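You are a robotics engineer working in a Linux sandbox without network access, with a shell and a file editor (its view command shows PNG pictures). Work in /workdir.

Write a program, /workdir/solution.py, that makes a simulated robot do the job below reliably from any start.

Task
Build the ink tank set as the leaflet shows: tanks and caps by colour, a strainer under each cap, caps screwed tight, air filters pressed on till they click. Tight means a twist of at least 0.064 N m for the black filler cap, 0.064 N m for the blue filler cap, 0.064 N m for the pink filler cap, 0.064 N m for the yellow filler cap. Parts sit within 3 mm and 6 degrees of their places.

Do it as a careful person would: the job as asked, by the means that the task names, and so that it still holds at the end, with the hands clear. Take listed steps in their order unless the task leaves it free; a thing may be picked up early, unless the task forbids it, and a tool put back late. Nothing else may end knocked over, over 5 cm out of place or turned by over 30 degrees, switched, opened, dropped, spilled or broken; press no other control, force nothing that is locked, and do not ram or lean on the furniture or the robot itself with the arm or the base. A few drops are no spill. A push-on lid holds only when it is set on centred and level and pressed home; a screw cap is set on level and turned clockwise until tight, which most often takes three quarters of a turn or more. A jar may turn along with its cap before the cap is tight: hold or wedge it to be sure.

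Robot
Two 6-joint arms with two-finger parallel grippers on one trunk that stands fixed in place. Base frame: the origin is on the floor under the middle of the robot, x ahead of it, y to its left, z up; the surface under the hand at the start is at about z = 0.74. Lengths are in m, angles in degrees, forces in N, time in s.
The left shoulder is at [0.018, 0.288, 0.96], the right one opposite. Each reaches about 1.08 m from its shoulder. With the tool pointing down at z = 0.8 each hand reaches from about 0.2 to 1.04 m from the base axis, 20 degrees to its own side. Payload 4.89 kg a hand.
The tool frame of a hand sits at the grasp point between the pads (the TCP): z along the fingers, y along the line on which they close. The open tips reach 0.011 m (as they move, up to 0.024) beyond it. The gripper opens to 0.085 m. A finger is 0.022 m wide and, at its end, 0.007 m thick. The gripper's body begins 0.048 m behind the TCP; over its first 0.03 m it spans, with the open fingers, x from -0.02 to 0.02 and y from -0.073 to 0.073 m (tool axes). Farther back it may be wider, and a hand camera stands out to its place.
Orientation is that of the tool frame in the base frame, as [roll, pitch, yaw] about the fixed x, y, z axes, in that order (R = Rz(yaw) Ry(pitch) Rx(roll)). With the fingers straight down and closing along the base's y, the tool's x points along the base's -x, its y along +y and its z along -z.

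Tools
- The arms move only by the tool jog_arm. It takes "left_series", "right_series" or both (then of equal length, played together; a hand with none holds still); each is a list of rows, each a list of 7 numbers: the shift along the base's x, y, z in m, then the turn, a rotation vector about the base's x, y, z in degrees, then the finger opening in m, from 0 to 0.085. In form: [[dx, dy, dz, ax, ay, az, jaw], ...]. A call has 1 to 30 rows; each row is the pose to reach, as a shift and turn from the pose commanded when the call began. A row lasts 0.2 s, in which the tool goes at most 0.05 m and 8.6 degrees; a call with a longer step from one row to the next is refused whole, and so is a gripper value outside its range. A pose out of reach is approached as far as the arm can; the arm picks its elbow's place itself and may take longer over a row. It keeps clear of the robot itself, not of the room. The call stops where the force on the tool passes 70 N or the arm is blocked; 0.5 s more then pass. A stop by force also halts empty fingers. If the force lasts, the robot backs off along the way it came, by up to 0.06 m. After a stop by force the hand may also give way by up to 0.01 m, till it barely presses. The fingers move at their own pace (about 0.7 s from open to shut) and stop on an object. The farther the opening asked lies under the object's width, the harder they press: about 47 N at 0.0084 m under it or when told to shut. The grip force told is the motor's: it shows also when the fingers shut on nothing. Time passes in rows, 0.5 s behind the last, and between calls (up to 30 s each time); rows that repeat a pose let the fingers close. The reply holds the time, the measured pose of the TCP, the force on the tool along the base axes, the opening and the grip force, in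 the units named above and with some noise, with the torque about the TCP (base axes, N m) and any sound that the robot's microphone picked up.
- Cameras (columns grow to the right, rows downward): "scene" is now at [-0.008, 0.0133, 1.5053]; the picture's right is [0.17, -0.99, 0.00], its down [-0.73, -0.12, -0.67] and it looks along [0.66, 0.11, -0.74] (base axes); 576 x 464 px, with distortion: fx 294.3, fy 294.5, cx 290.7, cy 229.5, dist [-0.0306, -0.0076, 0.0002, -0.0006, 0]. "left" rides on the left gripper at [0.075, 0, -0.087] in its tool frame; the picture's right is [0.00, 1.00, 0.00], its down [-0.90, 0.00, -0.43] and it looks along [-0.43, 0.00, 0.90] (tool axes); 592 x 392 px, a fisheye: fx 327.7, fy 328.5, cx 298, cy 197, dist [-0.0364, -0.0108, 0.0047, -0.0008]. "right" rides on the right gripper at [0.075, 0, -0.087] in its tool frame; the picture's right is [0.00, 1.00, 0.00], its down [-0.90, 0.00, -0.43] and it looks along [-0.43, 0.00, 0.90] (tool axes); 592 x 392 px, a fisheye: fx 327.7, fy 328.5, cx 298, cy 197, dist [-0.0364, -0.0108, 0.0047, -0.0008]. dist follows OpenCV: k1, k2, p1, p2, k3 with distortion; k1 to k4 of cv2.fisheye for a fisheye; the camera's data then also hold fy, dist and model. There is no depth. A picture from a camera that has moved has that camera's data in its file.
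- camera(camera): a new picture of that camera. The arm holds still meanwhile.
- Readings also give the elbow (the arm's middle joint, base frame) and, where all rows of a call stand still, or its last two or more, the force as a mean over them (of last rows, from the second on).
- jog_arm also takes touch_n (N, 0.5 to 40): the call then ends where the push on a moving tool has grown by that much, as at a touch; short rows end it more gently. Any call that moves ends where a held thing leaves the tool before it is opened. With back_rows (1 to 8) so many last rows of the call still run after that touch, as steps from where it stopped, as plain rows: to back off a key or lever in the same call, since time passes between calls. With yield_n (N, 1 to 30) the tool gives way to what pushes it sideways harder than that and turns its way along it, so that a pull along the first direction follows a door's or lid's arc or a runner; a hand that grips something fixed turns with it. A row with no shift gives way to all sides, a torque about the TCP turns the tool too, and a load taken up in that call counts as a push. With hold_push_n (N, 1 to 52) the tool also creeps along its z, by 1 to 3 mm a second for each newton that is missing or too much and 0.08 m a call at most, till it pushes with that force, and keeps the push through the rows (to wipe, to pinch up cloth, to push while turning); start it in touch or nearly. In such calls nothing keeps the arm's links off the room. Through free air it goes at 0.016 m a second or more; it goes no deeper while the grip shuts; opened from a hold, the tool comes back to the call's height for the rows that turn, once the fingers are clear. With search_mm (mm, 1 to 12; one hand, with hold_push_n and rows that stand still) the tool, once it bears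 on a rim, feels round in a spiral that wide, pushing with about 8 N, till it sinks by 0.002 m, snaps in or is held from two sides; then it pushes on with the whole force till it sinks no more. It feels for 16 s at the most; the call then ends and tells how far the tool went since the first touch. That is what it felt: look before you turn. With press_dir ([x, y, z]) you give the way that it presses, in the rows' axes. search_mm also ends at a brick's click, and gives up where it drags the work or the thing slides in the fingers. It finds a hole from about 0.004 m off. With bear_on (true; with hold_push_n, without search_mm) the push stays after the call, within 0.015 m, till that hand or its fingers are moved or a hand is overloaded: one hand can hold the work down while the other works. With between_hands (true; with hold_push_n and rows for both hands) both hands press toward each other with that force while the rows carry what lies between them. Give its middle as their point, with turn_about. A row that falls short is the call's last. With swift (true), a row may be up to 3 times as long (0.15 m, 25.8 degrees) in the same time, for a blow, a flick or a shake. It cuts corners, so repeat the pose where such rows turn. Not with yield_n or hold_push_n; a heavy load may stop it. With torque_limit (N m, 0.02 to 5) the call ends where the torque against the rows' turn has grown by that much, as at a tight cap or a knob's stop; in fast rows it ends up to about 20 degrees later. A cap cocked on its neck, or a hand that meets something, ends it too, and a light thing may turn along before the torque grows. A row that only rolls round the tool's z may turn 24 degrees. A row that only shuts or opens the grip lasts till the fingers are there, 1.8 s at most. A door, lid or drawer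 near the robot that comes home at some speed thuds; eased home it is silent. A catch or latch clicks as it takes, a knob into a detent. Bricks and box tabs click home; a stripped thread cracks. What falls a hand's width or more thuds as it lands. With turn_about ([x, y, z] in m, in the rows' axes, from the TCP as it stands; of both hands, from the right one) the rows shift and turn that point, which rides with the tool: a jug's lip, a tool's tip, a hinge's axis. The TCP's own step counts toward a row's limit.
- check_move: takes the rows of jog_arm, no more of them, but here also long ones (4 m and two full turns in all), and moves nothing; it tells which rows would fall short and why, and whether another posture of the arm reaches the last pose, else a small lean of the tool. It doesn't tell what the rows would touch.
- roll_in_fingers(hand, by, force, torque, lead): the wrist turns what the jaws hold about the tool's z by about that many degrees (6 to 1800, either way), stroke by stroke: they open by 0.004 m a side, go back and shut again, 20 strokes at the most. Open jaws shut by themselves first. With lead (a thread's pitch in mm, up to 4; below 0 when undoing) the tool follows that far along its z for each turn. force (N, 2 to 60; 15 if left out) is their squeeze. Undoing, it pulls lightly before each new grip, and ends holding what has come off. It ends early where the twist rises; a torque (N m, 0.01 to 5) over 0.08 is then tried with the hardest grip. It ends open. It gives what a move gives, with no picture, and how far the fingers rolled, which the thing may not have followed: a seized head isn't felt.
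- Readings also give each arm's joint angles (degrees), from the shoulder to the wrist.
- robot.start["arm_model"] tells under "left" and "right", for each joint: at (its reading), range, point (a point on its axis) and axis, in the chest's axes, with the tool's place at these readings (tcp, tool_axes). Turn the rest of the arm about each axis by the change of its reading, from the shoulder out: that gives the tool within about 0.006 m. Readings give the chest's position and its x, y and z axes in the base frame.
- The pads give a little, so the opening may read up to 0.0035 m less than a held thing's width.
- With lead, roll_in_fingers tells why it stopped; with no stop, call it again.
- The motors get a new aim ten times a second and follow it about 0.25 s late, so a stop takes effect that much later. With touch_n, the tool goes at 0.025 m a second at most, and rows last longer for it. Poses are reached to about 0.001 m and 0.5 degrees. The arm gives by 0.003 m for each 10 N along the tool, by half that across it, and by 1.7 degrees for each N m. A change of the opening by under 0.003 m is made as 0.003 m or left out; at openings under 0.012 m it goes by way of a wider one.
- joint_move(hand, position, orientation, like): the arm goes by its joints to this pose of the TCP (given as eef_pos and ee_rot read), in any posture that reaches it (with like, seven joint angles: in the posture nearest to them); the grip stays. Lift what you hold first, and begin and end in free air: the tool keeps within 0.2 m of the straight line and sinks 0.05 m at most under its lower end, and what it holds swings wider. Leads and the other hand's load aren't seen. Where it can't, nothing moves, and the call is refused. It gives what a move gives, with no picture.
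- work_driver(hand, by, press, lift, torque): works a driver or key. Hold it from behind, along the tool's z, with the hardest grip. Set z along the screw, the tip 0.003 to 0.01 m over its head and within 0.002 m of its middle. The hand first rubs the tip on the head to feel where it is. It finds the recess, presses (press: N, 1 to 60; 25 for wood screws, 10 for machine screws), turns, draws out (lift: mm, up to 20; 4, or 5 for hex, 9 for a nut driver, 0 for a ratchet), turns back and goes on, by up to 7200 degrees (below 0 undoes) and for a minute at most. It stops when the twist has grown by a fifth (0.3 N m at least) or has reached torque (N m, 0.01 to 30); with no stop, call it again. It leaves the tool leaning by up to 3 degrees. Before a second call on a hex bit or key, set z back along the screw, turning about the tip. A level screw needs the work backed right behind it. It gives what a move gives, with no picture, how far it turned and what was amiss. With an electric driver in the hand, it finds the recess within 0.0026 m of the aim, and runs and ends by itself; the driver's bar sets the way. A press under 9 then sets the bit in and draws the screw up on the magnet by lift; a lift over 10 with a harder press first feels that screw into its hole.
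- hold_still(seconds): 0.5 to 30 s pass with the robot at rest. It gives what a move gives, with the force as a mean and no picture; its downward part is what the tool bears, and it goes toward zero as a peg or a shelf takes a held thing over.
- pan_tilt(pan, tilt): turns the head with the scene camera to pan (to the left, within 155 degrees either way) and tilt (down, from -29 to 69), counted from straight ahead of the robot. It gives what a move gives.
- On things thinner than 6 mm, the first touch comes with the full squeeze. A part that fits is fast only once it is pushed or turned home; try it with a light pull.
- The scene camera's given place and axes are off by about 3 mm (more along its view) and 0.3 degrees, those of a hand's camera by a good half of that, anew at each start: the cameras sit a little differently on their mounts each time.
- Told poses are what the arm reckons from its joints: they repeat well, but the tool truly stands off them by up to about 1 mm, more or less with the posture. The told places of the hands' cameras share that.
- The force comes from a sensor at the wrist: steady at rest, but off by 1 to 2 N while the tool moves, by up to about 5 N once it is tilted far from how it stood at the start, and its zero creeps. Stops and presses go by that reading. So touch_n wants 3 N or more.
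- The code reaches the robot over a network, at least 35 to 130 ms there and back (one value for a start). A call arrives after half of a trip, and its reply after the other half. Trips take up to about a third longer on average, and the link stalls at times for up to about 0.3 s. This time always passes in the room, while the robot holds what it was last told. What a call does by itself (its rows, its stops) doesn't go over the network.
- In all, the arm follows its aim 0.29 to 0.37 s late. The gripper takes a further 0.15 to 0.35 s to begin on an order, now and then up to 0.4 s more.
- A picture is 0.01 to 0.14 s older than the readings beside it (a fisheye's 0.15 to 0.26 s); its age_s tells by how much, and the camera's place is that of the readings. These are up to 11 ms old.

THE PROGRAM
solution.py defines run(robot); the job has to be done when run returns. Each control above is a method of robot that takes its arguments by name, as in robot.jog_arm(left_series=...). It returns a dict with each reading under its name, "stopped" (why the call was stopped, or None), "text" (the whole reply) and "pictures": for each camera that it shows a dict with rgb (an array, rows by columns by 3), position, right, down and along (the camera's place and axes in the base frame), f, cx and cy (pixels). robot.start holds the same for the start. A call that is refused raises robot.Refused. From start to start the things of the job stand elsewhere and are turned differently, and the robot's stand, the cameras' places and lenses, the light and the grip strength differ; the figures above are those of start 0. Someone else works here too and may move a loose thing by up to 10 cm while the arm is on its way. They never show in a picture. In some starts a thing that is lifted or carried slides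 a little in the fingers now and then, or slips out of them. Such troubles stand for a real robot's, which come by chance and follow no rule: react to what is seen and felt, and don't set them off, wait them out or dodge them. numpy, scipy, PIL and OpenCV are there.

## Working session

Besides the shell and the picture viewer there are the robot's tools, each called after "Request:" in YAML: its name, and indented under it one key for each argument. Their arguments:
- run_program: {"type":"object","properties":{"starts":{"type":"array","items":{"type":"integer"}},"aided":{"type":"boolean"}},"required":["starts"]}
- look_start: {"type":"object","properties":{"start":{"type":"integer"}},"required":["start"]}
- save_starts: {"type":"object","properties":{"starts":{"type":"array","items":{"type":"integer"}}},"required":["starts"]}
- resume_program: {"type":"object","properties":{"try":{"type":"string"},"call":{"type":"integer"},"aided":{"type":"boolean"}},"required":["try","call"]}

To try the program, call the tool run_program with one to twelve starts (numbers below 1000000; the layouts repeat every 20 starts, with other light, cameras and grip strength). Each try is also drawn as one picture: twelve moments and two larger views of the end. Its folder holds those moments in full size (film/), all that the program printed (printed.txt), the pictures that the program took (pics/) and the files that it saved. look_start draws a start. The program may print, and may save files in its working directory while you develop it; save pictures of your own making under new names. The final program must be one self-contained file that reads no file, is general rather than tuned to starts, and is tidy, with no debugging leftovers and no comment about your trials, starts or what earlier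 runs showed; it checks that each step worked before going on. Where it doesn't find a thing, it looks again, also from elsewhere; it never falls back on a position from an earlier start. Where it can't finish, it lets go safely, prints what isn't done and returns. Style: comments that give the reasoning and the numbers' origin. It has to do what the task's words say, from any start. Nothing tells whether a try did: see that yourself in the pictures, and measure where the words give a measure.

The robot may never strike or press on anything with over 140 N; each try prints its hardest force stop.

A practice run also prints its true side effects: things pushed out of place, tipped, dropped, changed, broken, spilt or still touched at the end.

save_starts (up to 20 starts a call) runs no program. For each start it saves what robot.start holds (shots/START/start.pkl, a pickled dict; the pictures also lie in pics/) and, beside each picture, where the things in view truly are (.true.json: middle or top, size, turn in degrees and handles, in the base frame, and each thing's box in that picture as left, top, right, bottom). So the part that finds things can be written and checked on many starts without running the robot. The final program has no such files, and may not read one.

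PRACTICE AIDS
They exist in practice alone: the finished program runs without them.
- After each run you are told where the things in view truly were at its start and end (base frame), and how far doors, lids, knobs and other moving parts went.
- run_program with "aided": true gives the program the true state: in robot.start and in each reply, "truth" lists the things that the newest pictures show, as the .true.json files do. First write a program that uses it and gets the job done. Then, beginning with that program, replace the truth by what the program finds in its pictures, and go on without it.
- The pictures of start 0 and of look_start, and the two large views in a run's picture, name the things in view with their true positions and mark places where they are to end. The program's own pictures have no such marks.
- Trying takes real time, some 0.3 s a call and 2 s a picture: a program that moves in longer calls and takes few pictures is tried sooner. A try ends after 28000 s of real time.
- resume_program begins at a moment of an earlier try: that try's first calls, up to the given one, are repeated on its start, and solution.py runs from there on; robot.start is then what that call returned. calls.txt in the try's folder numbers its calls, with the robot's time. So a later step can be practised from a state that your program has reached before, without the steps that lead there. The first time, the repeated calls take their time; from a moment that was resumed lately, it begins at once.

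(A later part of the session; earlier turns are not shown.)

```bash
cd /workdir; sed -n 464,560p runs/027_start38/printed.txt | cut -c1-170 | grep -v " l insert\|_follow<insert"; echo; sed -n 606,730p runs/027_start36/printed.txt | cut -c1-170 | grep "^>>\|at \|fit\| cam \|Again\|held"
```

```text
INJECT ('cap', 2, 'carry', 0.8223490704869069) blue cap (585.4 117.3 866.6) y65.1 l0.2
  #265 r965 t547 l _follow<travel<view_set n3  -> (586.1 117.2 901.5) y65.0 l0.3 F[-0.5  0.1  0.7] Tz0.000 w37.6/36.8 g0 ['heard: thud']
  #266 r966 t549 l _follow<travel<view_set n3  -> (586.1 117.2 901.5) y65.0 l0.3 F[-0.2  0.3  0.8] Tz0.000 w22.4/22.3 g0 
Again, since the blue cap slipped out of the fingers
>> free_hands [] cpu 75
  #267 r967 t551 l _follow<set_jaw<let_go n3  -> (586.1 117.2 901.5) y65.0 l0.3 F[-0.1 -0.1  0.6] Tz0.000 w34.4/34.4 g0 
  #268 r968 t552 l _follow<rise<free_hands n1  -> (586.1 117.2 901.5) y65.0 l0.3 F[-0.1  0.   0.6] Tz0.000 w34.4/34.4 g0 
>> inspect ['left', 'blue cap', ''] cpu 75
  #269 r969 t553 l _follow<travel<view_set n4  -> (590.4 144.9 891.9) y72.8 l0.2 F[ 0.  -0.1  0.7] Tz0.000 w34.4/34.4 g0 
  #270 l cam look<look<view_set r970
    fit confirm<sight<view_set 0.81/1247 [ 0.06 -0.21  0.11  0.14  0.11 -0.04] (612.9 128.6 740.1) y-17.2 l0.2
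    fit inspect 0.22/86 [-2.51  1.04  0.12 -0.02 -0.06  0.  ] (582.7 127.5 826.1) y-17.2 l0.1
    seen False
>> find ['blue cap'] cpu 75
  #271 r973 t558 l _follow<travel<find n15  -> (585.7 117.0 1000.2) y-17.2 l14.9 F[ 0.9  0.1 -0.4] Tz-0.020 w84.8/85.0 g0 
  #272 l cam look<look<find r974
>> locate [''] cpu 75
    fit or_propped<search<locate 0.56/86 [  1.48  -3.31  -0.24 -13.44  -1.07   0.  ] (656.9 10.8 739.8) y0.1 l13.5
    fit or_propped<search<locate 0.33/141 [  1.25  -2.25   2.34 -14.16   2.5    0.  ] (657.1 15.9 762.3) y0.3 l165.6
    fit or_propped<search<locate 0.70/125 [ 4.79  2.9   2.13  5.   -4.62  0.  ] (660.5 24.3 749.7) y-107.5 l85.4
    fit or_propped<search<locate 0.26/86 [ 8.08 -8.56  3.89  3.79 -0.16  0.  ] (632.2 35.9 826.9) y-0.0 l3.8
    fit or_propped<search<locate 0.19/141 [ 0.25  2.22 -0.47  5.06 -0.57  0.  ] (633.7 32.7 848.1) y0.0 l174.9
    fit or_propped<search<locate 0.37/127 [  2.32  -5.07   4.91 -21.16  -0.32   0.  ] (628.5 52.1 835.2) y-124.4 l89.7
    fit or_propped<search<locate 0.20/84 [ 0.76  1.33 -1.73 -7.49  2.77  0.  ] (616.3 33.9 836.7) y-131.3 l92.8
    fit or_propped<search<locate 0.35/127 [ 0.77 -2.57  3.69 -6.97 -0.79  0.  ] (627.8 52.5 836.7) y-116.5 l89.2
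    fit or_propped<search<locate 0.12/126 [ 0.93 -1.2  -8.86 -6.25  2.61  0.  ] (609.1 30.4 836.6) y-146.9 l92.6
    fit or_propped<search<locate 0.35/139 [-1.59  1.75  3.78  3.38  0.72  0.  ] (629.7 52.6 839.1) y73.3 l90.7
    at blue cap (658.9 27.1 754.5) y74.7 l90.0
>> relocate ['blue cap'] cpu 77
>> pick ['blue cap', ''] cpu 78
  #273 r980 t564 l _follow<travel<pick n15  -> (469.9 599.5 1080.6) y0.1 l0.1 F[-0.4  0.2  0.4] Tz-0.010 w84.8/85.0 g0 
  #274 r983 t569 r _follow<travel<pick n18  -> (651.1 1.3 919.4) y74.5 l35.0 F[-0.3  2.3 -1.6] Tz-0.090 w41.2/40.8 g0 
  #275 r986 t574 r _follow<travel<pick n24 {'touch_n': 6} -> (651.0 0.9 804.9) y74.3 l35.2 F[ 0.4  2.3 -1.1] Tz-0.010 w41.2/40.8 g0 
  #276 r cam look<pick<_pick r987
    fit confirm<sight<pick 0.98/86 [-0.03  1.11  0.48  1.95 -0.01  0.  ] (659.8 26.4 754.5) y-107.3 l90.0
  #277 r988 t576 r _follow<pick<_pick n1  -> (651.4 0.0 805.2) y72.7 l35.2 F[ 0.4  2.2 -1.7] Tz-0.020 w41.2/40.8 g0 
  #278 r989 t578 r _follow<pick<_pick n9 {'touch_n': 5} -> (651.4 -0.1 769.1) y72.7 l35.2 F[-0.1  2.1 -1.3] Tz-0.040 w41.2/40.8 g0 
  #279 r992 t581 r _follow<set_jaw<pick n3  -> (651.3 -0.1 769.0) y72.7 l35.2 F[ 0.   1.7 -1.2] Tz-0.020 w28.8/22.3 g28 
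  #280 r cam look<pick<_pick r993
    fit fit_in_fingers<pick<_pick 0.71/62 [-1.05  0.24  0.39 -0.02  1.55  0.  ] (659.8 26.0 755.6) y72.4 l91.5
  #281 r994 t582 r _follow<pick<_pick n2  -> (651.3 -0.0 789.4) y72.7 l35.2 F[ 0.2  2.1 -1.9] Tz-0.020 w28.8/22.3 g28 
    held (-15.9 -0.3 28.9) [  82.8    0.5 -159.8] ref (-14.7 -0.3 26.8) [  85.     0.5 -158.6]
>> set_down ['right'] cpu 78
  #282 r1000 t587 r _follow<is_bare<set_down n19  -> (617.3 267.7 918.8) y-31.5 l0.1 F[-0.4  0.1 -0.3] Tz-0.030 w28.8/22.3 g29 
  #283 r cam look<look<is_bare r1001
    fit look<is_bare<set_down 0.89/62 [ 0.02  0.01  0.   -0.    0.    0.  ] (629.7 259.8 892.0) y148.5 l56.3
  #284 r1005 t590 r _follow<travel<set_down n9  -> (596.5 276.0 909.4) y-45.4 l54.8 F[-0.3  3.3 -2.2] Tz0.230 w28.8/22.3 g28 
  #285 r1012 t596 r _follow<travel<set_down n26 {'touch_n': 6} -> (596.1 276.7 787.6) y-45.4 l54.8 F[-0.3  3.3 -2.1] Tz0.230 w28.8/22.3 g28 
  #286 r1017 t600 r _follow<set_down<relocate n25 {'touch_n': 4} -> (596.0 276.1 769.0) y-45.4 l55.0 F[ 0.4  3.3 -1.8] Tz0.280 w28.8/22.3 g28 ['stopped in row 19 (right h
  #287 r1018 t602 r _follow<set_jaw<let_go n3  -> (596.0 276.1 769.1) y-45.3 l54.6 F[ 0.1  3.4 -2.3] Tz0.290 w40.8/40.8 g0 
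  #288 r1019 t604 r _follow<rise<set_down n5  -> (596.5 276.2 890.6) y-45.3 l54.6 F[ 0.1  3.5 -2.5] Tz0.280 w40.8/40.8 g0 
>> pick ['blue cap', ''] cpu 78
  #289 r1024 t610 r _follow<travel<pick n25  -> (470.3 -599.3 1080.6) y-0.2 l0.1 F[-0.4  0.1 -0.2] Tz-0.020 w40.8/40.8 g0 
  #290 r1027 t614 l _follow<travel<pick n16  -> (586.2 285.3 892.6) y-0.4 l0.2 F[-0.5  0.4  0.7] Tz0.000 w41.2/40.8 g0 
  #291 r1030 t619 l _follow<travel<pick n20 {'touch_n': 6} -> (586.1 285.9 798.8) y-0.4 l0.1 F[-0.3  0.5  0.8] Tz0.020 w41.2/40.8 g0 
  #292 l cam look<pick<_pick r1031
    fit confirm<sight<pick 1.00/86 [ 2.09 -0.49 -0.02 -0.01  0.03  0.  ] (584.9 287.8 740.0) y134.7 l0.0
  #293 r1032 t620 l _follow<pick<_pick n1  -> (584.9 287.7 799.0) y-0.4 l0.1 F[-0.5  0.5  0.5] Tz0.010 w41.2/40.8 g0 
  #294 r1033 t622 l _follow<pick<_pick n6 {'touch_n': 5} -> (584.9 287.5 775.2) y-0.4 l0.1 F[-0.8  0.3  0.4] Tz0.010 w41.2/40.8 g0 
  #295 r1035 t624 l _follow<set_jaw<pick n3  -> (584.8 287.5 775.2) y-0.4 l0.1 F[-0.7  0.2  0.6] Tz0.010 w28.4/22.3 g26 
  #296 l cam look<pick<_pick r1036
    fit fit_in_fingers<pick<_pick 0.87/62 [ 0.84  0.63 -0.65 -0.05  0.31  0.  ] (585.7 288.2 739.3) y-0.3 l0.3
  #297 r1038 t625 l _follow<pick<_pick n2  -> (584.7 287.3 795.1) y-0.4 l0.1 F[-0.4  0.5  0.3] Tz-0.020 w28.4/22.3 g27 
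    held (-0.5 0.6 35.2) [ 0.1  0.1 -0.1] ref (-0.9 0.6 35.9) [ 0.2  0.4 -0.1]
>> insert ['left', 'blue cap', '', 1] cpu 79
  #298 r1042 t629 l _follow<travel<view_set n14  -> (589.9 140.8 902.9) y72.7 l0.1 F[-0.1  0.9  0.4] Tz-0.010 w28.4/22.3 g26 
  #299 l cam look<look<view_set r1043
    fit look<view_set<insert 0.87/62 [-0.02 -0.   -0.01 -0.   -0.   -0.  ] (589.6 141.7 867.0) y72.8 l0.5
    fit confirm<sight<view_set 0.83/1223 [0.03 0.08 0.18 0.14 0.02 0.08] (613.0 128.7 740.2) y-17.1 l0.1
    fit insert 0.72/93 [ 0.47 -0.47 -0.    0.    0.    0.  ] (588.4 135.7 748.0) y-17.1 l0.0
  #300 r1045 t630 l _follow<travel<insert n2  -> (585.4 124.9 901.7) y72.6 l0.1 F[-0.5  0.5  0.1] Tz0.010 w28.4/22.3 g26 
  #301 r1047 t632 l _follow<travel<insert n4 {'touch_n': 6} -> (585.7 124.4 887.7) y73.1 l0.1 F[-0.5  0.6  0.8] Tz0.010 w28.4/22.3 g26 
  #303 l cam look<look<insert r1052
    fit look<insert 0.73/62 [-0.01 -0.   -0.01 -0.   -0.   -0.  ] (585.3 125.4 847.4) y73.2 l0.4
  #306 l cam look<look<insert r1059
    fit look<insert 0.74/62 [-0.01  0.   -0.01 -0.   -0.   -0.  ] (584.5 126.1 847.5) y73.2 l0.4
  #309 l cam look<look<insert r1067
    fit look<insert 0.79/62 [-0.01 -0.   -0.01 -0.   -0.   -0.  ] (583.9 126.6 847.4) y72.9 l0.2
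  #312 l cam look<look<insert r1075
    fit look<insert 0.77/62 [-0.01 -0.   -0.01 -0.   -0.   -0.  ] (584.6 124.4 847.3) y72.9 l0.2
  #315 l cam look<look<insert r1083
    fit look<insert 0.85/62 [-0.01 -0.   -0.01 -0.   -0.   -0.  ] (586.2 126.9 847.4) y72.9 l0.2
  #318 l cam look<look<insert r1093
    fit look<insert 0.81/62 [-0.01 -0.   -0.01 -0.   -0.   -0.  ] (585.8 124.5 847.3) y72.9 l0.2

Again, since the pink cap slipped out of the fingers
>> free_hands [] cpu 90
>> inspect ['left', 'pink cap', ''] cpu 90
  #362 l cam look<look<view_set r1309
    fit confirm<sight<view_set 0.77/917 [ 0.11 -0.55 -0.15 -0.4  -0.02  0.13] (619.9 187.2 739.9) y-0.6 l0.4
    fit inspect 0.27/86 [ 2.64 -0.65 -0.    0.    0.02  0.  ] (648.4 175.2 826.0) y-0.6 l0.0
>> find ['pink cap'] cpu 90
  #364 l cam look<look<find r1313
>> locate [''] cpu 90
    fit or_propped<search<locate 0.73/66 [ 2.24 -1.09  0.5   3.87 -5.44  0.  ] (679.0 22.8 740.5) y-0.2 l6.7
    fit or_propped<search<locate 0.44/72 [ 2.38  6.86 -3.27 -4.78  2.37  0.  ] (679.2 15.3 767.9) y0.1 l174.7
    fit or_propped<search<locate 0.37/114 [-2.79 -7.59  0.93 -4.41  0.43  0.  ] (665.3 16.6 757.3) y-177.8 l90.4
    fit or_propped<search<locate 0.45/58 [ 5.35 -6.11  2.56  1.25 -1.06  0.  ] (663.6 53.4 825.6) y-0.0 l1.6
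    fit or_propped<search<locate 0.27/45 [ 2.58  6.03 -2.71 -4.52  2.66  0.  ] (664.6 48.4 850.3) y0.1 l174.7
    fit or_propped<search<locate 0.56/45 [-2.71 -5.79  1.87  2.67 -5.09  0.  ] (649.1 48.2 840.2) y13.7 l84.9
    fit or_propped<search<locate 0.17/103 [-2.26 -6.58 -1.11 -2.31 -3.94  0.  ] (643.2 50.4 839.8) y1.2 l86.1
    fit or_propped<search<locate 0.30/69 [-2.88 -8.14 -1.68  7.76 -5.56  0.  ] (650.3 45.4 840.4) y26.1 l84.5
    fit or_propped<search<locate 0.48/44 [-5.23 11.38  0.09  9.56 -2.54  0.  ] (674.6 55.7 842.7) y-154.8 l87.5
    fit or_propped<search<locate 0.20/112 [-2.03 -8.23  0.78  5.87 -0.31  0.  ] (641.5 52.8 839.5) y-17.9 l89.7
    fit or_propped<search<locate 0.25/68 [-4.99 10.18 -0.12 -2.19  1.02  0.  ] (675.2 60.9 842.5) y46.1 l91.0
    at pink cap (689.2 24.9 754.5) y-177.8 l90.0
>> relocate ['pink cap'] cpu 92
>> pick ['pink cap', ''] cpu 92
  #368 r cam look<pick<_pick r1327
    fit confirm<sight<pick 0.35/86 [-0.    0.22 -2.71  1.27 -0.    0.  ] (691.9 24.8 754.5) y-177.7 l90.0
    fit confirm<sight<pick 0.33/86 [-0.02  0.8  -7.65 -5.39 -0.    0.  ] (696.9 24.6 754.5) y-175.3 l90.0
    fit or_propped<confirm<sight 0.71/86 [  1.27   0.43 -10.46  -5.37  40.     0.  ] (699.7 25.2 753.2) y7.1 l129.9
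>> locate [''] cpu 93
    fit or_propped<search<locate 0.63/86 [ 4.27 -0.68 -3.47 -3.86 16.8   0.  ] (685.8 22.5 736.5) y-0.6 l17.2
    fit or_propped<search<locate 0.52/141 [  7.46  -0.82   4.67  -4.06 -15.61   0.  ] (693.1 24.3 759.9) y-0.6 l163.9
    fit or_propped<search<locate 0.76/141 [ 2.97  5.29  1.65  3.68 -0.43  0.  ] (679.4 36.1 751.5) y-76.8 l89.6
    fit or_propped<search<locate 0.88/84 [ 2.06 -5.78  1.72 -8.87  1.83  0.  ] (683.1 11.6 752.4) y-85.6 l91.8
    fit or_propped<search<locate 0.89/84 [ 2.84  1.9  -0.96 -9.05 -1.74  0.  ] (679.3 35.9 751.7) y-85.5 l88.3
    fit or_propped<search<locate 0.98/86 [ 2.81 -3.59 -1.11  3.64  0.44  0.  ] (684.3 12.0 751.7) y-76.8 l90.4
    at pink cap (680.0 11.6 754.5) y-85.5 l90.0
Again, since the pink cap isn't where it was
>> free_hands [] cpu 94
>> relocate ['pink cap'] cpu 94
>> pick ['pink cap', ''] cpu 95
  #374 l cam look<pick<_pick r1344
    fit confirm<sight<pick 0.81/86 [ 0.    0.47  0.17 -0.56  0.    0.  ] (679.5 11.7 754.5) y-85.0 l90.0
  #378 l cam look<pick<_pick r1349
    fit fit_in_fingers<pick<_pick 0.94/50 [ 0.79 -0.3  -0.44  0.    1.61 -0.  ] (679.8 11.2 753.7) y-80.5 l91.6
    held (-16.5 0.3 17.9) [ 127.4    0.1 -127.1] ref (-17.4 0.3 18.7) [ 129.1    0.1 -125.3]
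>> set_down ['left'] cpu 95
  #381 l cam look<look<is_bare r1357
    fit look<is_bare<set_down 1.00/50 [ 0.    0.    0.01  0.   -0.    0.  ] (662.7 338.7 809.0) y1.0 l91.6
>> relocate ['pink cap'] cpu 95
>> pick ['pink cap', ''] cpu 96
  #389 l cam look<pick<_pick r1373
    fit confirm<sight<pick 0.92/86 [ 0.06  0.35 -0.02  0.35 -0.    0.  ] (610.0 333.6 754.5) y-102.1 l90.0
  #393 l cam look<pick<_pick r1379
    fit fit_in_fingers<pick<_pick 0.92/64 [ 0.11 -0.32 -0.9  -0.03  0.72  0.  ] (610.9 334.0 754.4) y4.4 l90.7
    held (-14.1 0.3 28.0) [-82.8   0.  159.7] ref (-14.7 0.3 28.6) [-83.8   0.1 159.2]
>> set_down ['left'] cpu 96
  #396 l cam look<look<is_bare r1385
    fit look<is_bare<set_down 0.92/63 [-0.02  0.01 -0.01 -0.   -0.   -0.  ] (660.6 339.0 829.7) y-175.1 l55.3
>> pick ['pink cap', ''] cpu 96
  #404 l cam look<pick<_pick r1404
    fit confirm<sight<pick 1.00/86 [-0.07  0.19 -0.02 -0.01  0.03  0.  ] (610.1 333.8 740.0) y-175.0 l0.0
  #408 l cam look<pick<_pick r1410
    fit fit_in_fingers<pick<_pick 0.98/56 [ 0.58  0.29 -0.12 -0.03 -0.53 -0.  ] (610.6 334.1 739.9) y5.0 l0.6
    held (-0.5 0.2 34.9) [ 0.2 -0.  -0. ] ref (-0.7 0.2 35.0) [ 0.2 -0.6 -0. ]
>> insert ['left', 'pink cap', '', 2] cpu 97
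  #411 l cam look<look<view_set r1417
    fit look<view_set<insert 0.98/56 [-0.01 -0.01 -0.01 -0.   -0.   -0.  ] (645.0 160.0 867.5) y-90.5 l0.7
    fit confirm<sight<view_set 0.76/924 [-0.29  0.41 -0.06 -0.21  0.02 -0.1 ] (619.6 187.6 739.9) y-0.7 l0.2
    fit insert 0.97/93 [-0.08  0.21 -0.    0.    0.    0.  ] (645.5 187.4 748.0) y-0.7 l0.0
  #415 l cam look<look<insert r1426
    fit look<insert 0.88/56 [-0.01 -0.01 -0.01 -0.   -0.   -0.  ] (645.4 175.9 847.6) y-90.5 l0.7
  #418 l cam look<look<insert r1434
    fit look<insert 0.82/56 [-0.01 -0.01 -0.01 -0.   -0.   -0.  ] (644.7 176.4 847.6) y-91.0 l0.7
  #421 l cam look<look<insert r1442
```

```bash
cd /workdir && ls && wc -l src/*.py && cat src/80_handling.py
```

```text
colstat.py
dev.py
exp1.py
exp2.py
exp3.py
exp4.py
exp5.py
exp6.py
exp7.py
exphead.py
fitdims.py
lib.py
logs.sh
mk.sh
mont.py
mv.py
pics
runlib.py
runs
shots
solution.py
src
src_012
src_014
src_015
src_018
src_019
src_021
src_025
src_027
start0
sub.py
summ.py
t48.py
t54.py
t63.py
t_all.py
t_bt.py
t_cal.py
t_cal2.py
t_cap.py
t_dims.py
t_dims2.py
t_free.py
t_hand.py
t_inpl.py
t_leaf.py
t_leaf2.py
t_loc.py
t_mask.py
t_plan.py
t_plan2.py
t_route.py
t_search.py
t_slide.py
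t_slide2.py
t_survey.py
t_why.py
t_x.py
trace.py
v
x1.py
x2.py
x3.py
x4.py
   74 src/10_geometry.py
  195 src/20_shapes.py
  154 src/30_parts.py
  250 src/40_views.py
  142 src/50_search.py
  146 src/55_bench.py
  181 src/60_hand.py
  222 src/70_plans.py
  313 src/80_handling.py
  298 src/90_job.py
 1975 total


# ---------------------------------------------------------------- finding, taking, setting down

# Tool places (x, z) and pitches from which the hand cameras see the table. The fingers hide a
# strip on either side, so the far places are closer together than the pictures are wide.
FAR, NEAR = (0.75, 1.10, -16), (0.53, 1.06, -13)
IN_FINGERS = (2, 0.6, 4, 0.5, 5, 0.5)      # how a part can slide between the pads (mm, degrees)
AS_SEEN = (2, 2, 4, 0.5, 5, 0.5)           # the same with the error of the camera's mounting
SLANTS = range(-150, 151, 5)               # pitches to try on a fallen part


def slides(bite):
    """First guesses at a part's move between the pads, in the tool's frame, the likeliest first:
    out along the fingers, across them, and about the pads."""
    pads = shift(z=tip_reach(0) - bite)
    return [shift(x * MM, 0, z * MM) @ pads @ turn(y=tilt) @ inv(pads)
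            for tilt, (x, z) in itertools.product((0, -15, 15),
                                                  ((0, 0), (0, 6), (0, 12), (-6, 0), (6, 0)))]


class Handler:
    """Moves things about with either hand, one at a time."""

    def __init__(self, robot):
        self.robot, self.bench = robot, Bench()
        readings = dict(robot.start)
        self.left, self.right = self.hands = [Hand(robot, name, readings) for name in ("left", "right")]
        self.reference = None       # the load's pose in the tool's frame, as the camera sees it
        self.taken_with = None      # the tool's pose when it took the load
        self.variations = itertools.cycle([(0, 0), (0.08, 12), (-0.08, -10)])      # y and pitch
        self.errand = None          # the hand that is to fit the next part, and that part's goal

    def travel(self, hand, goal):
        """Go up, across, and down by feel. The other arm gets out of the way."""
        for other in self.hands:
            if other is not hand and norm(other.aim[:3, 3] - other.home[:3, 3]) > 0.1:
                other.go(*route(self.bench, other, other.home))
        poses = route(self.bench, hand, goal)
        if norm(poses[-1][:3, 3] - goal[:3, 3]) < 5 * MM:
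            hand.go(*poses, goal, rest=1)
        else:
            hand.go(*poses)
            hand.go(goal, pace=0.005, touch_n=6, rest=1)

    def look(self, hand):
        """A picture, in which the part in the fingers is measured in case it has slid. What lies
        behind it can mislead a fit, so a slide is believed only if the old outline has gone."""
        view = hand.look()
        if hand.load:
            shape, others, now = hand.load.shape, self.bench.others(), hand.pose @ self.reference
            best = max(edge_share(view, shape, now, others),
                       Fit([view], shape, now, (0.1,) * 6, (2,), others).score)
            if best < 0.63:
                best = max(best + 0.15, 0.6)
                for slide in slides(hand.load.way.bite * MM):
                    pose = self.fit_in_fingers(hand, view, slide @ self.reference).pose
                    share = edge_share(view, shape, pose, others)
                    if share > best:
                        best, now = share + 0.05, pose
                slide = inv(hand.pose) @ now @ inv(self.reference)
                hand.held, self.reference = slide @ hand.held, slide @ self.reference
            view.cover.append((shape, hand.pose @ hand.held))
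        return view

    def fit_in_fingers(self, hand, view, held, freedom=IN_FINGERS):
        across = abs(held[1, 1]) > 0.7      # whether the jaws close along the part's y or its x
        freedom = np.array(freedom)[[0, 1, 2, 3, 4, 5] if across else [1, 0, 2, 4, 3, 5]]
        return Fit([view], hand.load.shape, hand.pose @ held, freedom, (12, 8, 5, 3, 2, 2),
                   self.bench.others(hand.load))

    def survey(self, afresh=False):
        """Picture the whole table, from other places than last time, and seek all that is missing;
        `afresh`, all that is loose too."""
        left, right, bench, views = self.left, self.right, self.bench, []
        aside, tilt = next(self.variations)
        for hand, y, (x, z, pitch) in ((right, -0.25, NEAR), (right, -0.28, FAR), (right, -0.08, FAR),
                                       (left, 0.55, NEAR), (left, 0.55, FAR), (left, 0.34, FAR),
                                       (left, 0.12, FAR), (left, 0.12, NEAR)):
            if not hand.load:
                hand.jaw = OPEN
            self.travel(hand, aloft(hand, tool_at([x, y + aside, z], 0, pitch + tilt)))
            views.append(self.look(hand))
            if len(views) == 1 and bench.leaflet.pose is None:      # both arms are out of its way
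                picture = self.robot.camera(camera="scene")["pictures"]["scene"]
                views.append(View(picture, told_pose(picture)))
        if afresh:
            for part in bench.known(bench.leaflet, bench.stand, *bench.fitted()):
                bench.put(part, None)
        bench.locate(views)
        if afresh:
            bench.locate(views, fallen=True)

    def find(self, part):
        """Look for a part round its trace from three sides, and then all over the table."""
        if part.trace is not None:
            hand = next((hand for hand in self.hands if hand.load),
                        self.left if part.trace[1] > -0.05 else self.right)
            views = []
            for swing in (0, 70, -70):
                if not hand.load:
                    hand.jaw = OPEN
                self.travel(hand, viewpoint(hand, part.trace, swing))
                views.append(self.look(hand))
                self.bench.locate(views, fallen=True, only=part)
                if part.pose is not None:
                    return
        self.survey(afresh=True)
        if part.pose is None:
            raise Setback(f"the {part.name} can't be found")

    def sight(self, part, view):
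        """Correct a part's pose by a close picture. It must be within 12 mm of where it was."""
        before = part.pose
        if self.bench.confirm(part, view):
            return
        self.bench.put(part, None)
        self.bench.locate([view], fallen=True, only=part)
        if part.pose is None or not alike(part, before, part.pose):
            raise Setback(f"the {part.name} isn't where it was")

    def calibrate(self, hand):
        """Find how the camera sits on its mount. Rolling the wrist over the holder moves no other
        joint, so whatever the three pictures disagree on comes from the mount."""
        bench, holder = self.bench, self.bench.holder
        centre = aloft(hand, tool_at(holder.trace))
        self.travel(hand, tool_at(centre[:3, 3], hand.heading(centre) - 100))
        views = [hand.look()]
        for _ in range(2):
            hand.spin(-100)
            hand.go(hand.aim, rest=1)
            views.append(hand.look())
        fit = Fit(views, bench.whole_set().shape, holder.pose, (6, 6, 0.5, 0.1, 0.1, 3), WIDE,
                  bench.others(holder, *bench.fitted()), mount_freedom=(2, 2, 2.5, 0.2, 0.2, 0.2))
        if fit.score < 0.55:
            bench.put(holder, None)
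            raise Setback("the holder isn't where it was")
        hand.mount, hand.calibrated = hand.mount @ fit.mount, True
        bench.put(holder, fit.pose)

    def pick(self, part, grip):
        """Look at the part from just above, take it, and note how it sits in the fingers."""
        hand, bench = grip.hand, self.bench
        hand.jaw = open_for(grip.width)
        part.misses += 1
        if part is bench.plate:     # its ends show only from higher up
            self.travel(hand, aloft(hand, part.pose @ grip.tool))
            self.sight(part, hand.look())
        self.travel(hand, over(part, part.pose @ grip.tool, grip.width))
        before = part.pose
        self.sight(part, hand.look())
        if part.is_round:           # its turn about its own axis can't be seen
            part.pose = part.pose @ turn(z=yaw_of(inv(part.pose) @ before))
        tool = part.pose @ grip.tool
        if room_for(bench, hand, tool, grip.width, part) < ROOM - 1 * MM:
            raise Setback(f"the {part.name} needs another grip")
        hand.go(over(part, tool, grip.width))
        hand.go(tool, pace=0.004, touch_n=5)
        hand.set_jaw(grip.width - part.way.squeeze * MM)
        if not hand.grips_something or abs(hand.reading("gripper_width") - grip.width) > 3.5 * MM:
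            raise Setback(f"the fingers didn't close on the {part.name}")
        part.misses, self.taken_with = 0, tool
        hand.sounds.clear()
        if part.is_round and part.upright:
            part.pose = part.pose @ turn(z=tool_yaw(grip.tool))
        hand.load, hand.held, bench.carried = part, inv(hand.pose) @ part.pose, part
        hand.held[1, 3] -= carry(hand.held, UP * part.way.grip * MM)[1]     # the jaws centre it
        # The picture gives the line of sight to it, and its support the place on that line.
        view = hand.look()
        fit = self.fit_in_fingers(hand, view, hand.held, AS_SEEN)
        self.reference = hand.held
        if fit.score > 0.4:
            middle = part.corners.mean(0)
            spot = view.on_level([view.pixels(carry(fit.pose, middle))], carry(part.pose, middle)[2])
            self.reference = inv(hand.pose) @ fit.pose
            hand.held = shift(*carry(inv(hand.pose), spot[0]) - carry(hand.held, middle)) @ hand.held
            if not part.is_round:
                hand.held = hand.held @ turn(*fit.step[3:] * np.abs(part.pose[2, :3]))
        bench.put(part, None)
        hand.go(raised(tool, 20 * MM), pace=0.012)

    def let_go(self, hand):
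        if hand.load:
            self.bench.put(hand.load, hand.pose @ hand.held)
        hand.load = self.bench.carried = None
        hand.ease()
        hand.set_jaw(open_for(hand.reading("gripper_width")))

    def rise(self, hand):
        hand.go(aloft(hand, hand.aim), pace=0.025)

    def takings(self, part, least=ROOM):
        """The grips that will do for the errand, best first: from straight above, across the
        middle of the part's y, and with room for the hand at the goal as well."""
        bench, (hand, goal) = self.bench, self.errand
        return ranked_grips(bench, part, [
            grip for grip in grips_on(part, hand, [0]) if part.upright and (
                part.is_round or abs(grip.tool[1, 1]) > 0.9 and abs(grip.tool[0, 3]) < 10 * MM
                and room_for(bench, hand, raised(goal @ grip.tool, 0.02), grip.width,
                             part, bench.holder, *bench.fitted()) > ROOM)], least)

    def rightings(self, part, least=ROOM):
        """The grips with which either hand can take the part and stand it up, best first. A fallen
        part is gripped aslant, so that the hand's swing to the other side rights it."""
        pitches = (0, -20, 20, -35, 35) if part.upright else SLANTS
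        return ranked_grips(self.bench, part, [
            grip for hand in self.hands for grip in grips_on(part, hand, pitches)
            if may_lean(grip.tool)], least)

    def usable_at(self, part, pose):
        """Whether the next grip would have room to spare if the part lay there."""
        before, part.pose = part.pose, pose
        grips = (self.takings if part.upright else self.rightings)(part, 4 * MM)
        part.pose = before
        return bool(grips)

    def places_for(self, part, grip, upright, slack=0, usable=True):
        """Free poses on the table in which the grip can leave the part, upright or on its side."""
        bench, hand, rests = self.bench, grip.hand, [np.eye(4)]
        if not upright and part.is_round:
            rests = [lying(norm(part.corners[:, :2]).max() / MM, 0, 90, 0)
                     @ turn(z=spin - tool_yaw(grip.tool)) for spin in (0, 180)]
        elif not upright:
            rests = [rest for rest in part.rests if lean_of(rest) > 45]
        for rest in rests:
            tool = rest @ grip.tool
            if not may_lean(tool, slack) or abs(tool[2, 1]) > 0.2:
                continue
            for spot in free_spots(bench, part, self.errand[0]):
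                for swing in (0, 90, -90, 45, -45, 135, -135):
                    yaw = hand.heading(tool_at([*spot, CLEAR])) + swing - tool_yaw(tool)
                    pose = standing(spot, yaw) @ rest
                    if room_for(bench, hand, pose @ grip.tool, grip.width, part) > 4 * MM \
                            and bench.gaps(carry(pose, part.corners), part).min() > 15 * MM \
                            and (not usable or self.usable_at(part, pose)):
                        yield pose
                        break

    def is_bare(self, hand, spot, tool):
        """Whether a picture shows only table round the spot where the tool is to leave its load.
        The hand looks from upright and aside, since a leaning hand hides that spot."""
        part, point = hand.load, [*spot[:2], tool[2, 3] + 55 * MM]
        above = tool_at(point, hand.heading(tool_at(point)) + hand.roll(tool))
        aside = shift(*np.add(part.way.aside, (-20, 0)) * MM)
        hand.go(*route(self.bench, hand, above @ aside), rest=2)
        view = self.look(hand)
        disc = np.concatenate([circle_points(np.array([*spot[:2], TABLE]), radius)[0]
                               for radius in np.arange(5 * MM, part.radius + 15 * MM, 5 * MM)])
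        fringe = circle_points(np.zeros(3), 6 * MM)[0][::5]
        disc = disc[np.all([view.shows(disc + step, self.bench.others()) for step in fringe], 0)]
        return not len(disc) or view.sample(view.colours["table"], view.pixels(disc)).mean() > 0.9

    def set_down(self, hand):
        """Leave the load on a spot that is seen to be bare, or else where it was taken."""
        part, blocked = hand.load, []
        grip = Grip(hand, inv(hand.held), hand.reading("gripper_width"))
        for pose in itertools.chain(*[self.places_for(part, grip, upright, 4, usable)
                                      for usable in (True, False) for upright in (True, False)]):
            if all(norm(pose[:3, 3] - spot) > 0.06 for spot in blocked):
                if self.is_bare(hand, pose[:3, 3], pose @ grip.tool):
                    tool = pose @ inv(hand.held)
                    break
                blocked.append(pose[:3, 3])
        else:
            pose, tool = None, self.taken_with
        self.travel(hand, raised(tool, 18 * MM))
        hand.move(raised(tool, -12 * MM), pace=0.0012, touch_n=4)
        self.let_go(hand)
        self.bench.put(part, pose)
        self.rise(hand)

    def grip_to_move(self, part):
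        """A grip with which the part can be stood on a free spot. One that can't be righted where
        it lies, or is upside down, is laid on such a spot first."""
        for upright in (True, False):
            grips = self.rightings(part) if upright else ranked_grips(self.bench, part, [
                grip for hand in self.hands for grip in grips_on(part, hand, SLANTS)])
            for grip in grips:
                if next(self.places_for(part, grip, upright), None) is not None:
                    return grip
        return None

    def relocate(self, part):
        """Bring a part that is out of reach, hemmed in or fallen to where it can be taken well. If
        no grip gets at it, take away a loose part that is within 4 cm, or else push it clear."""
        hull = carry(part.pose, part.hull)
        gaps = {other: other.gaps(hull).min() for other in self.bench.known(part)
                if other.way and other.seat is None}
        for moved in [part] + sorted((other for other in gaps if gaps[other] < 0.04), key=gaps.get):
            grip = self.grip_to_move(moved)
            if grip:
                self.pick(moved, grip)
                self.set_down(grip.hand)
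                return
        self.push_clear(part)

    def push_clear(self, part):
        """Push a part into the open with the shut fingers. It has to be found anew afterwards."""
        bench, part.misses = self.bench, 0
        by_feel = {"hold_push_n": 5} if part is bench.plate else {"touch_n": 6}
        for way, hand in itertools.product(pushes(bench, part), self.hands):
            tool = pusher_for(bench, part, hand, way)
            if tool is not None:
                bench.put(part, None)
                hand.jaw = 0.0
                self.travel(hand, tool)
                hand.move(shift(*way) @ tool, pace=0.004, **by_feel)
                part.trace = part.trace + hand.pose[:3, 3] - tool[:3, 3]
                hand.go(shift(*unit(UP - unit(way)) * 6 * MM) @ hand.aim)
                self.rise(hand)
                return
        bench.put(part, None)
        raise Setback(f"no hand can get at the {part.name}")
```

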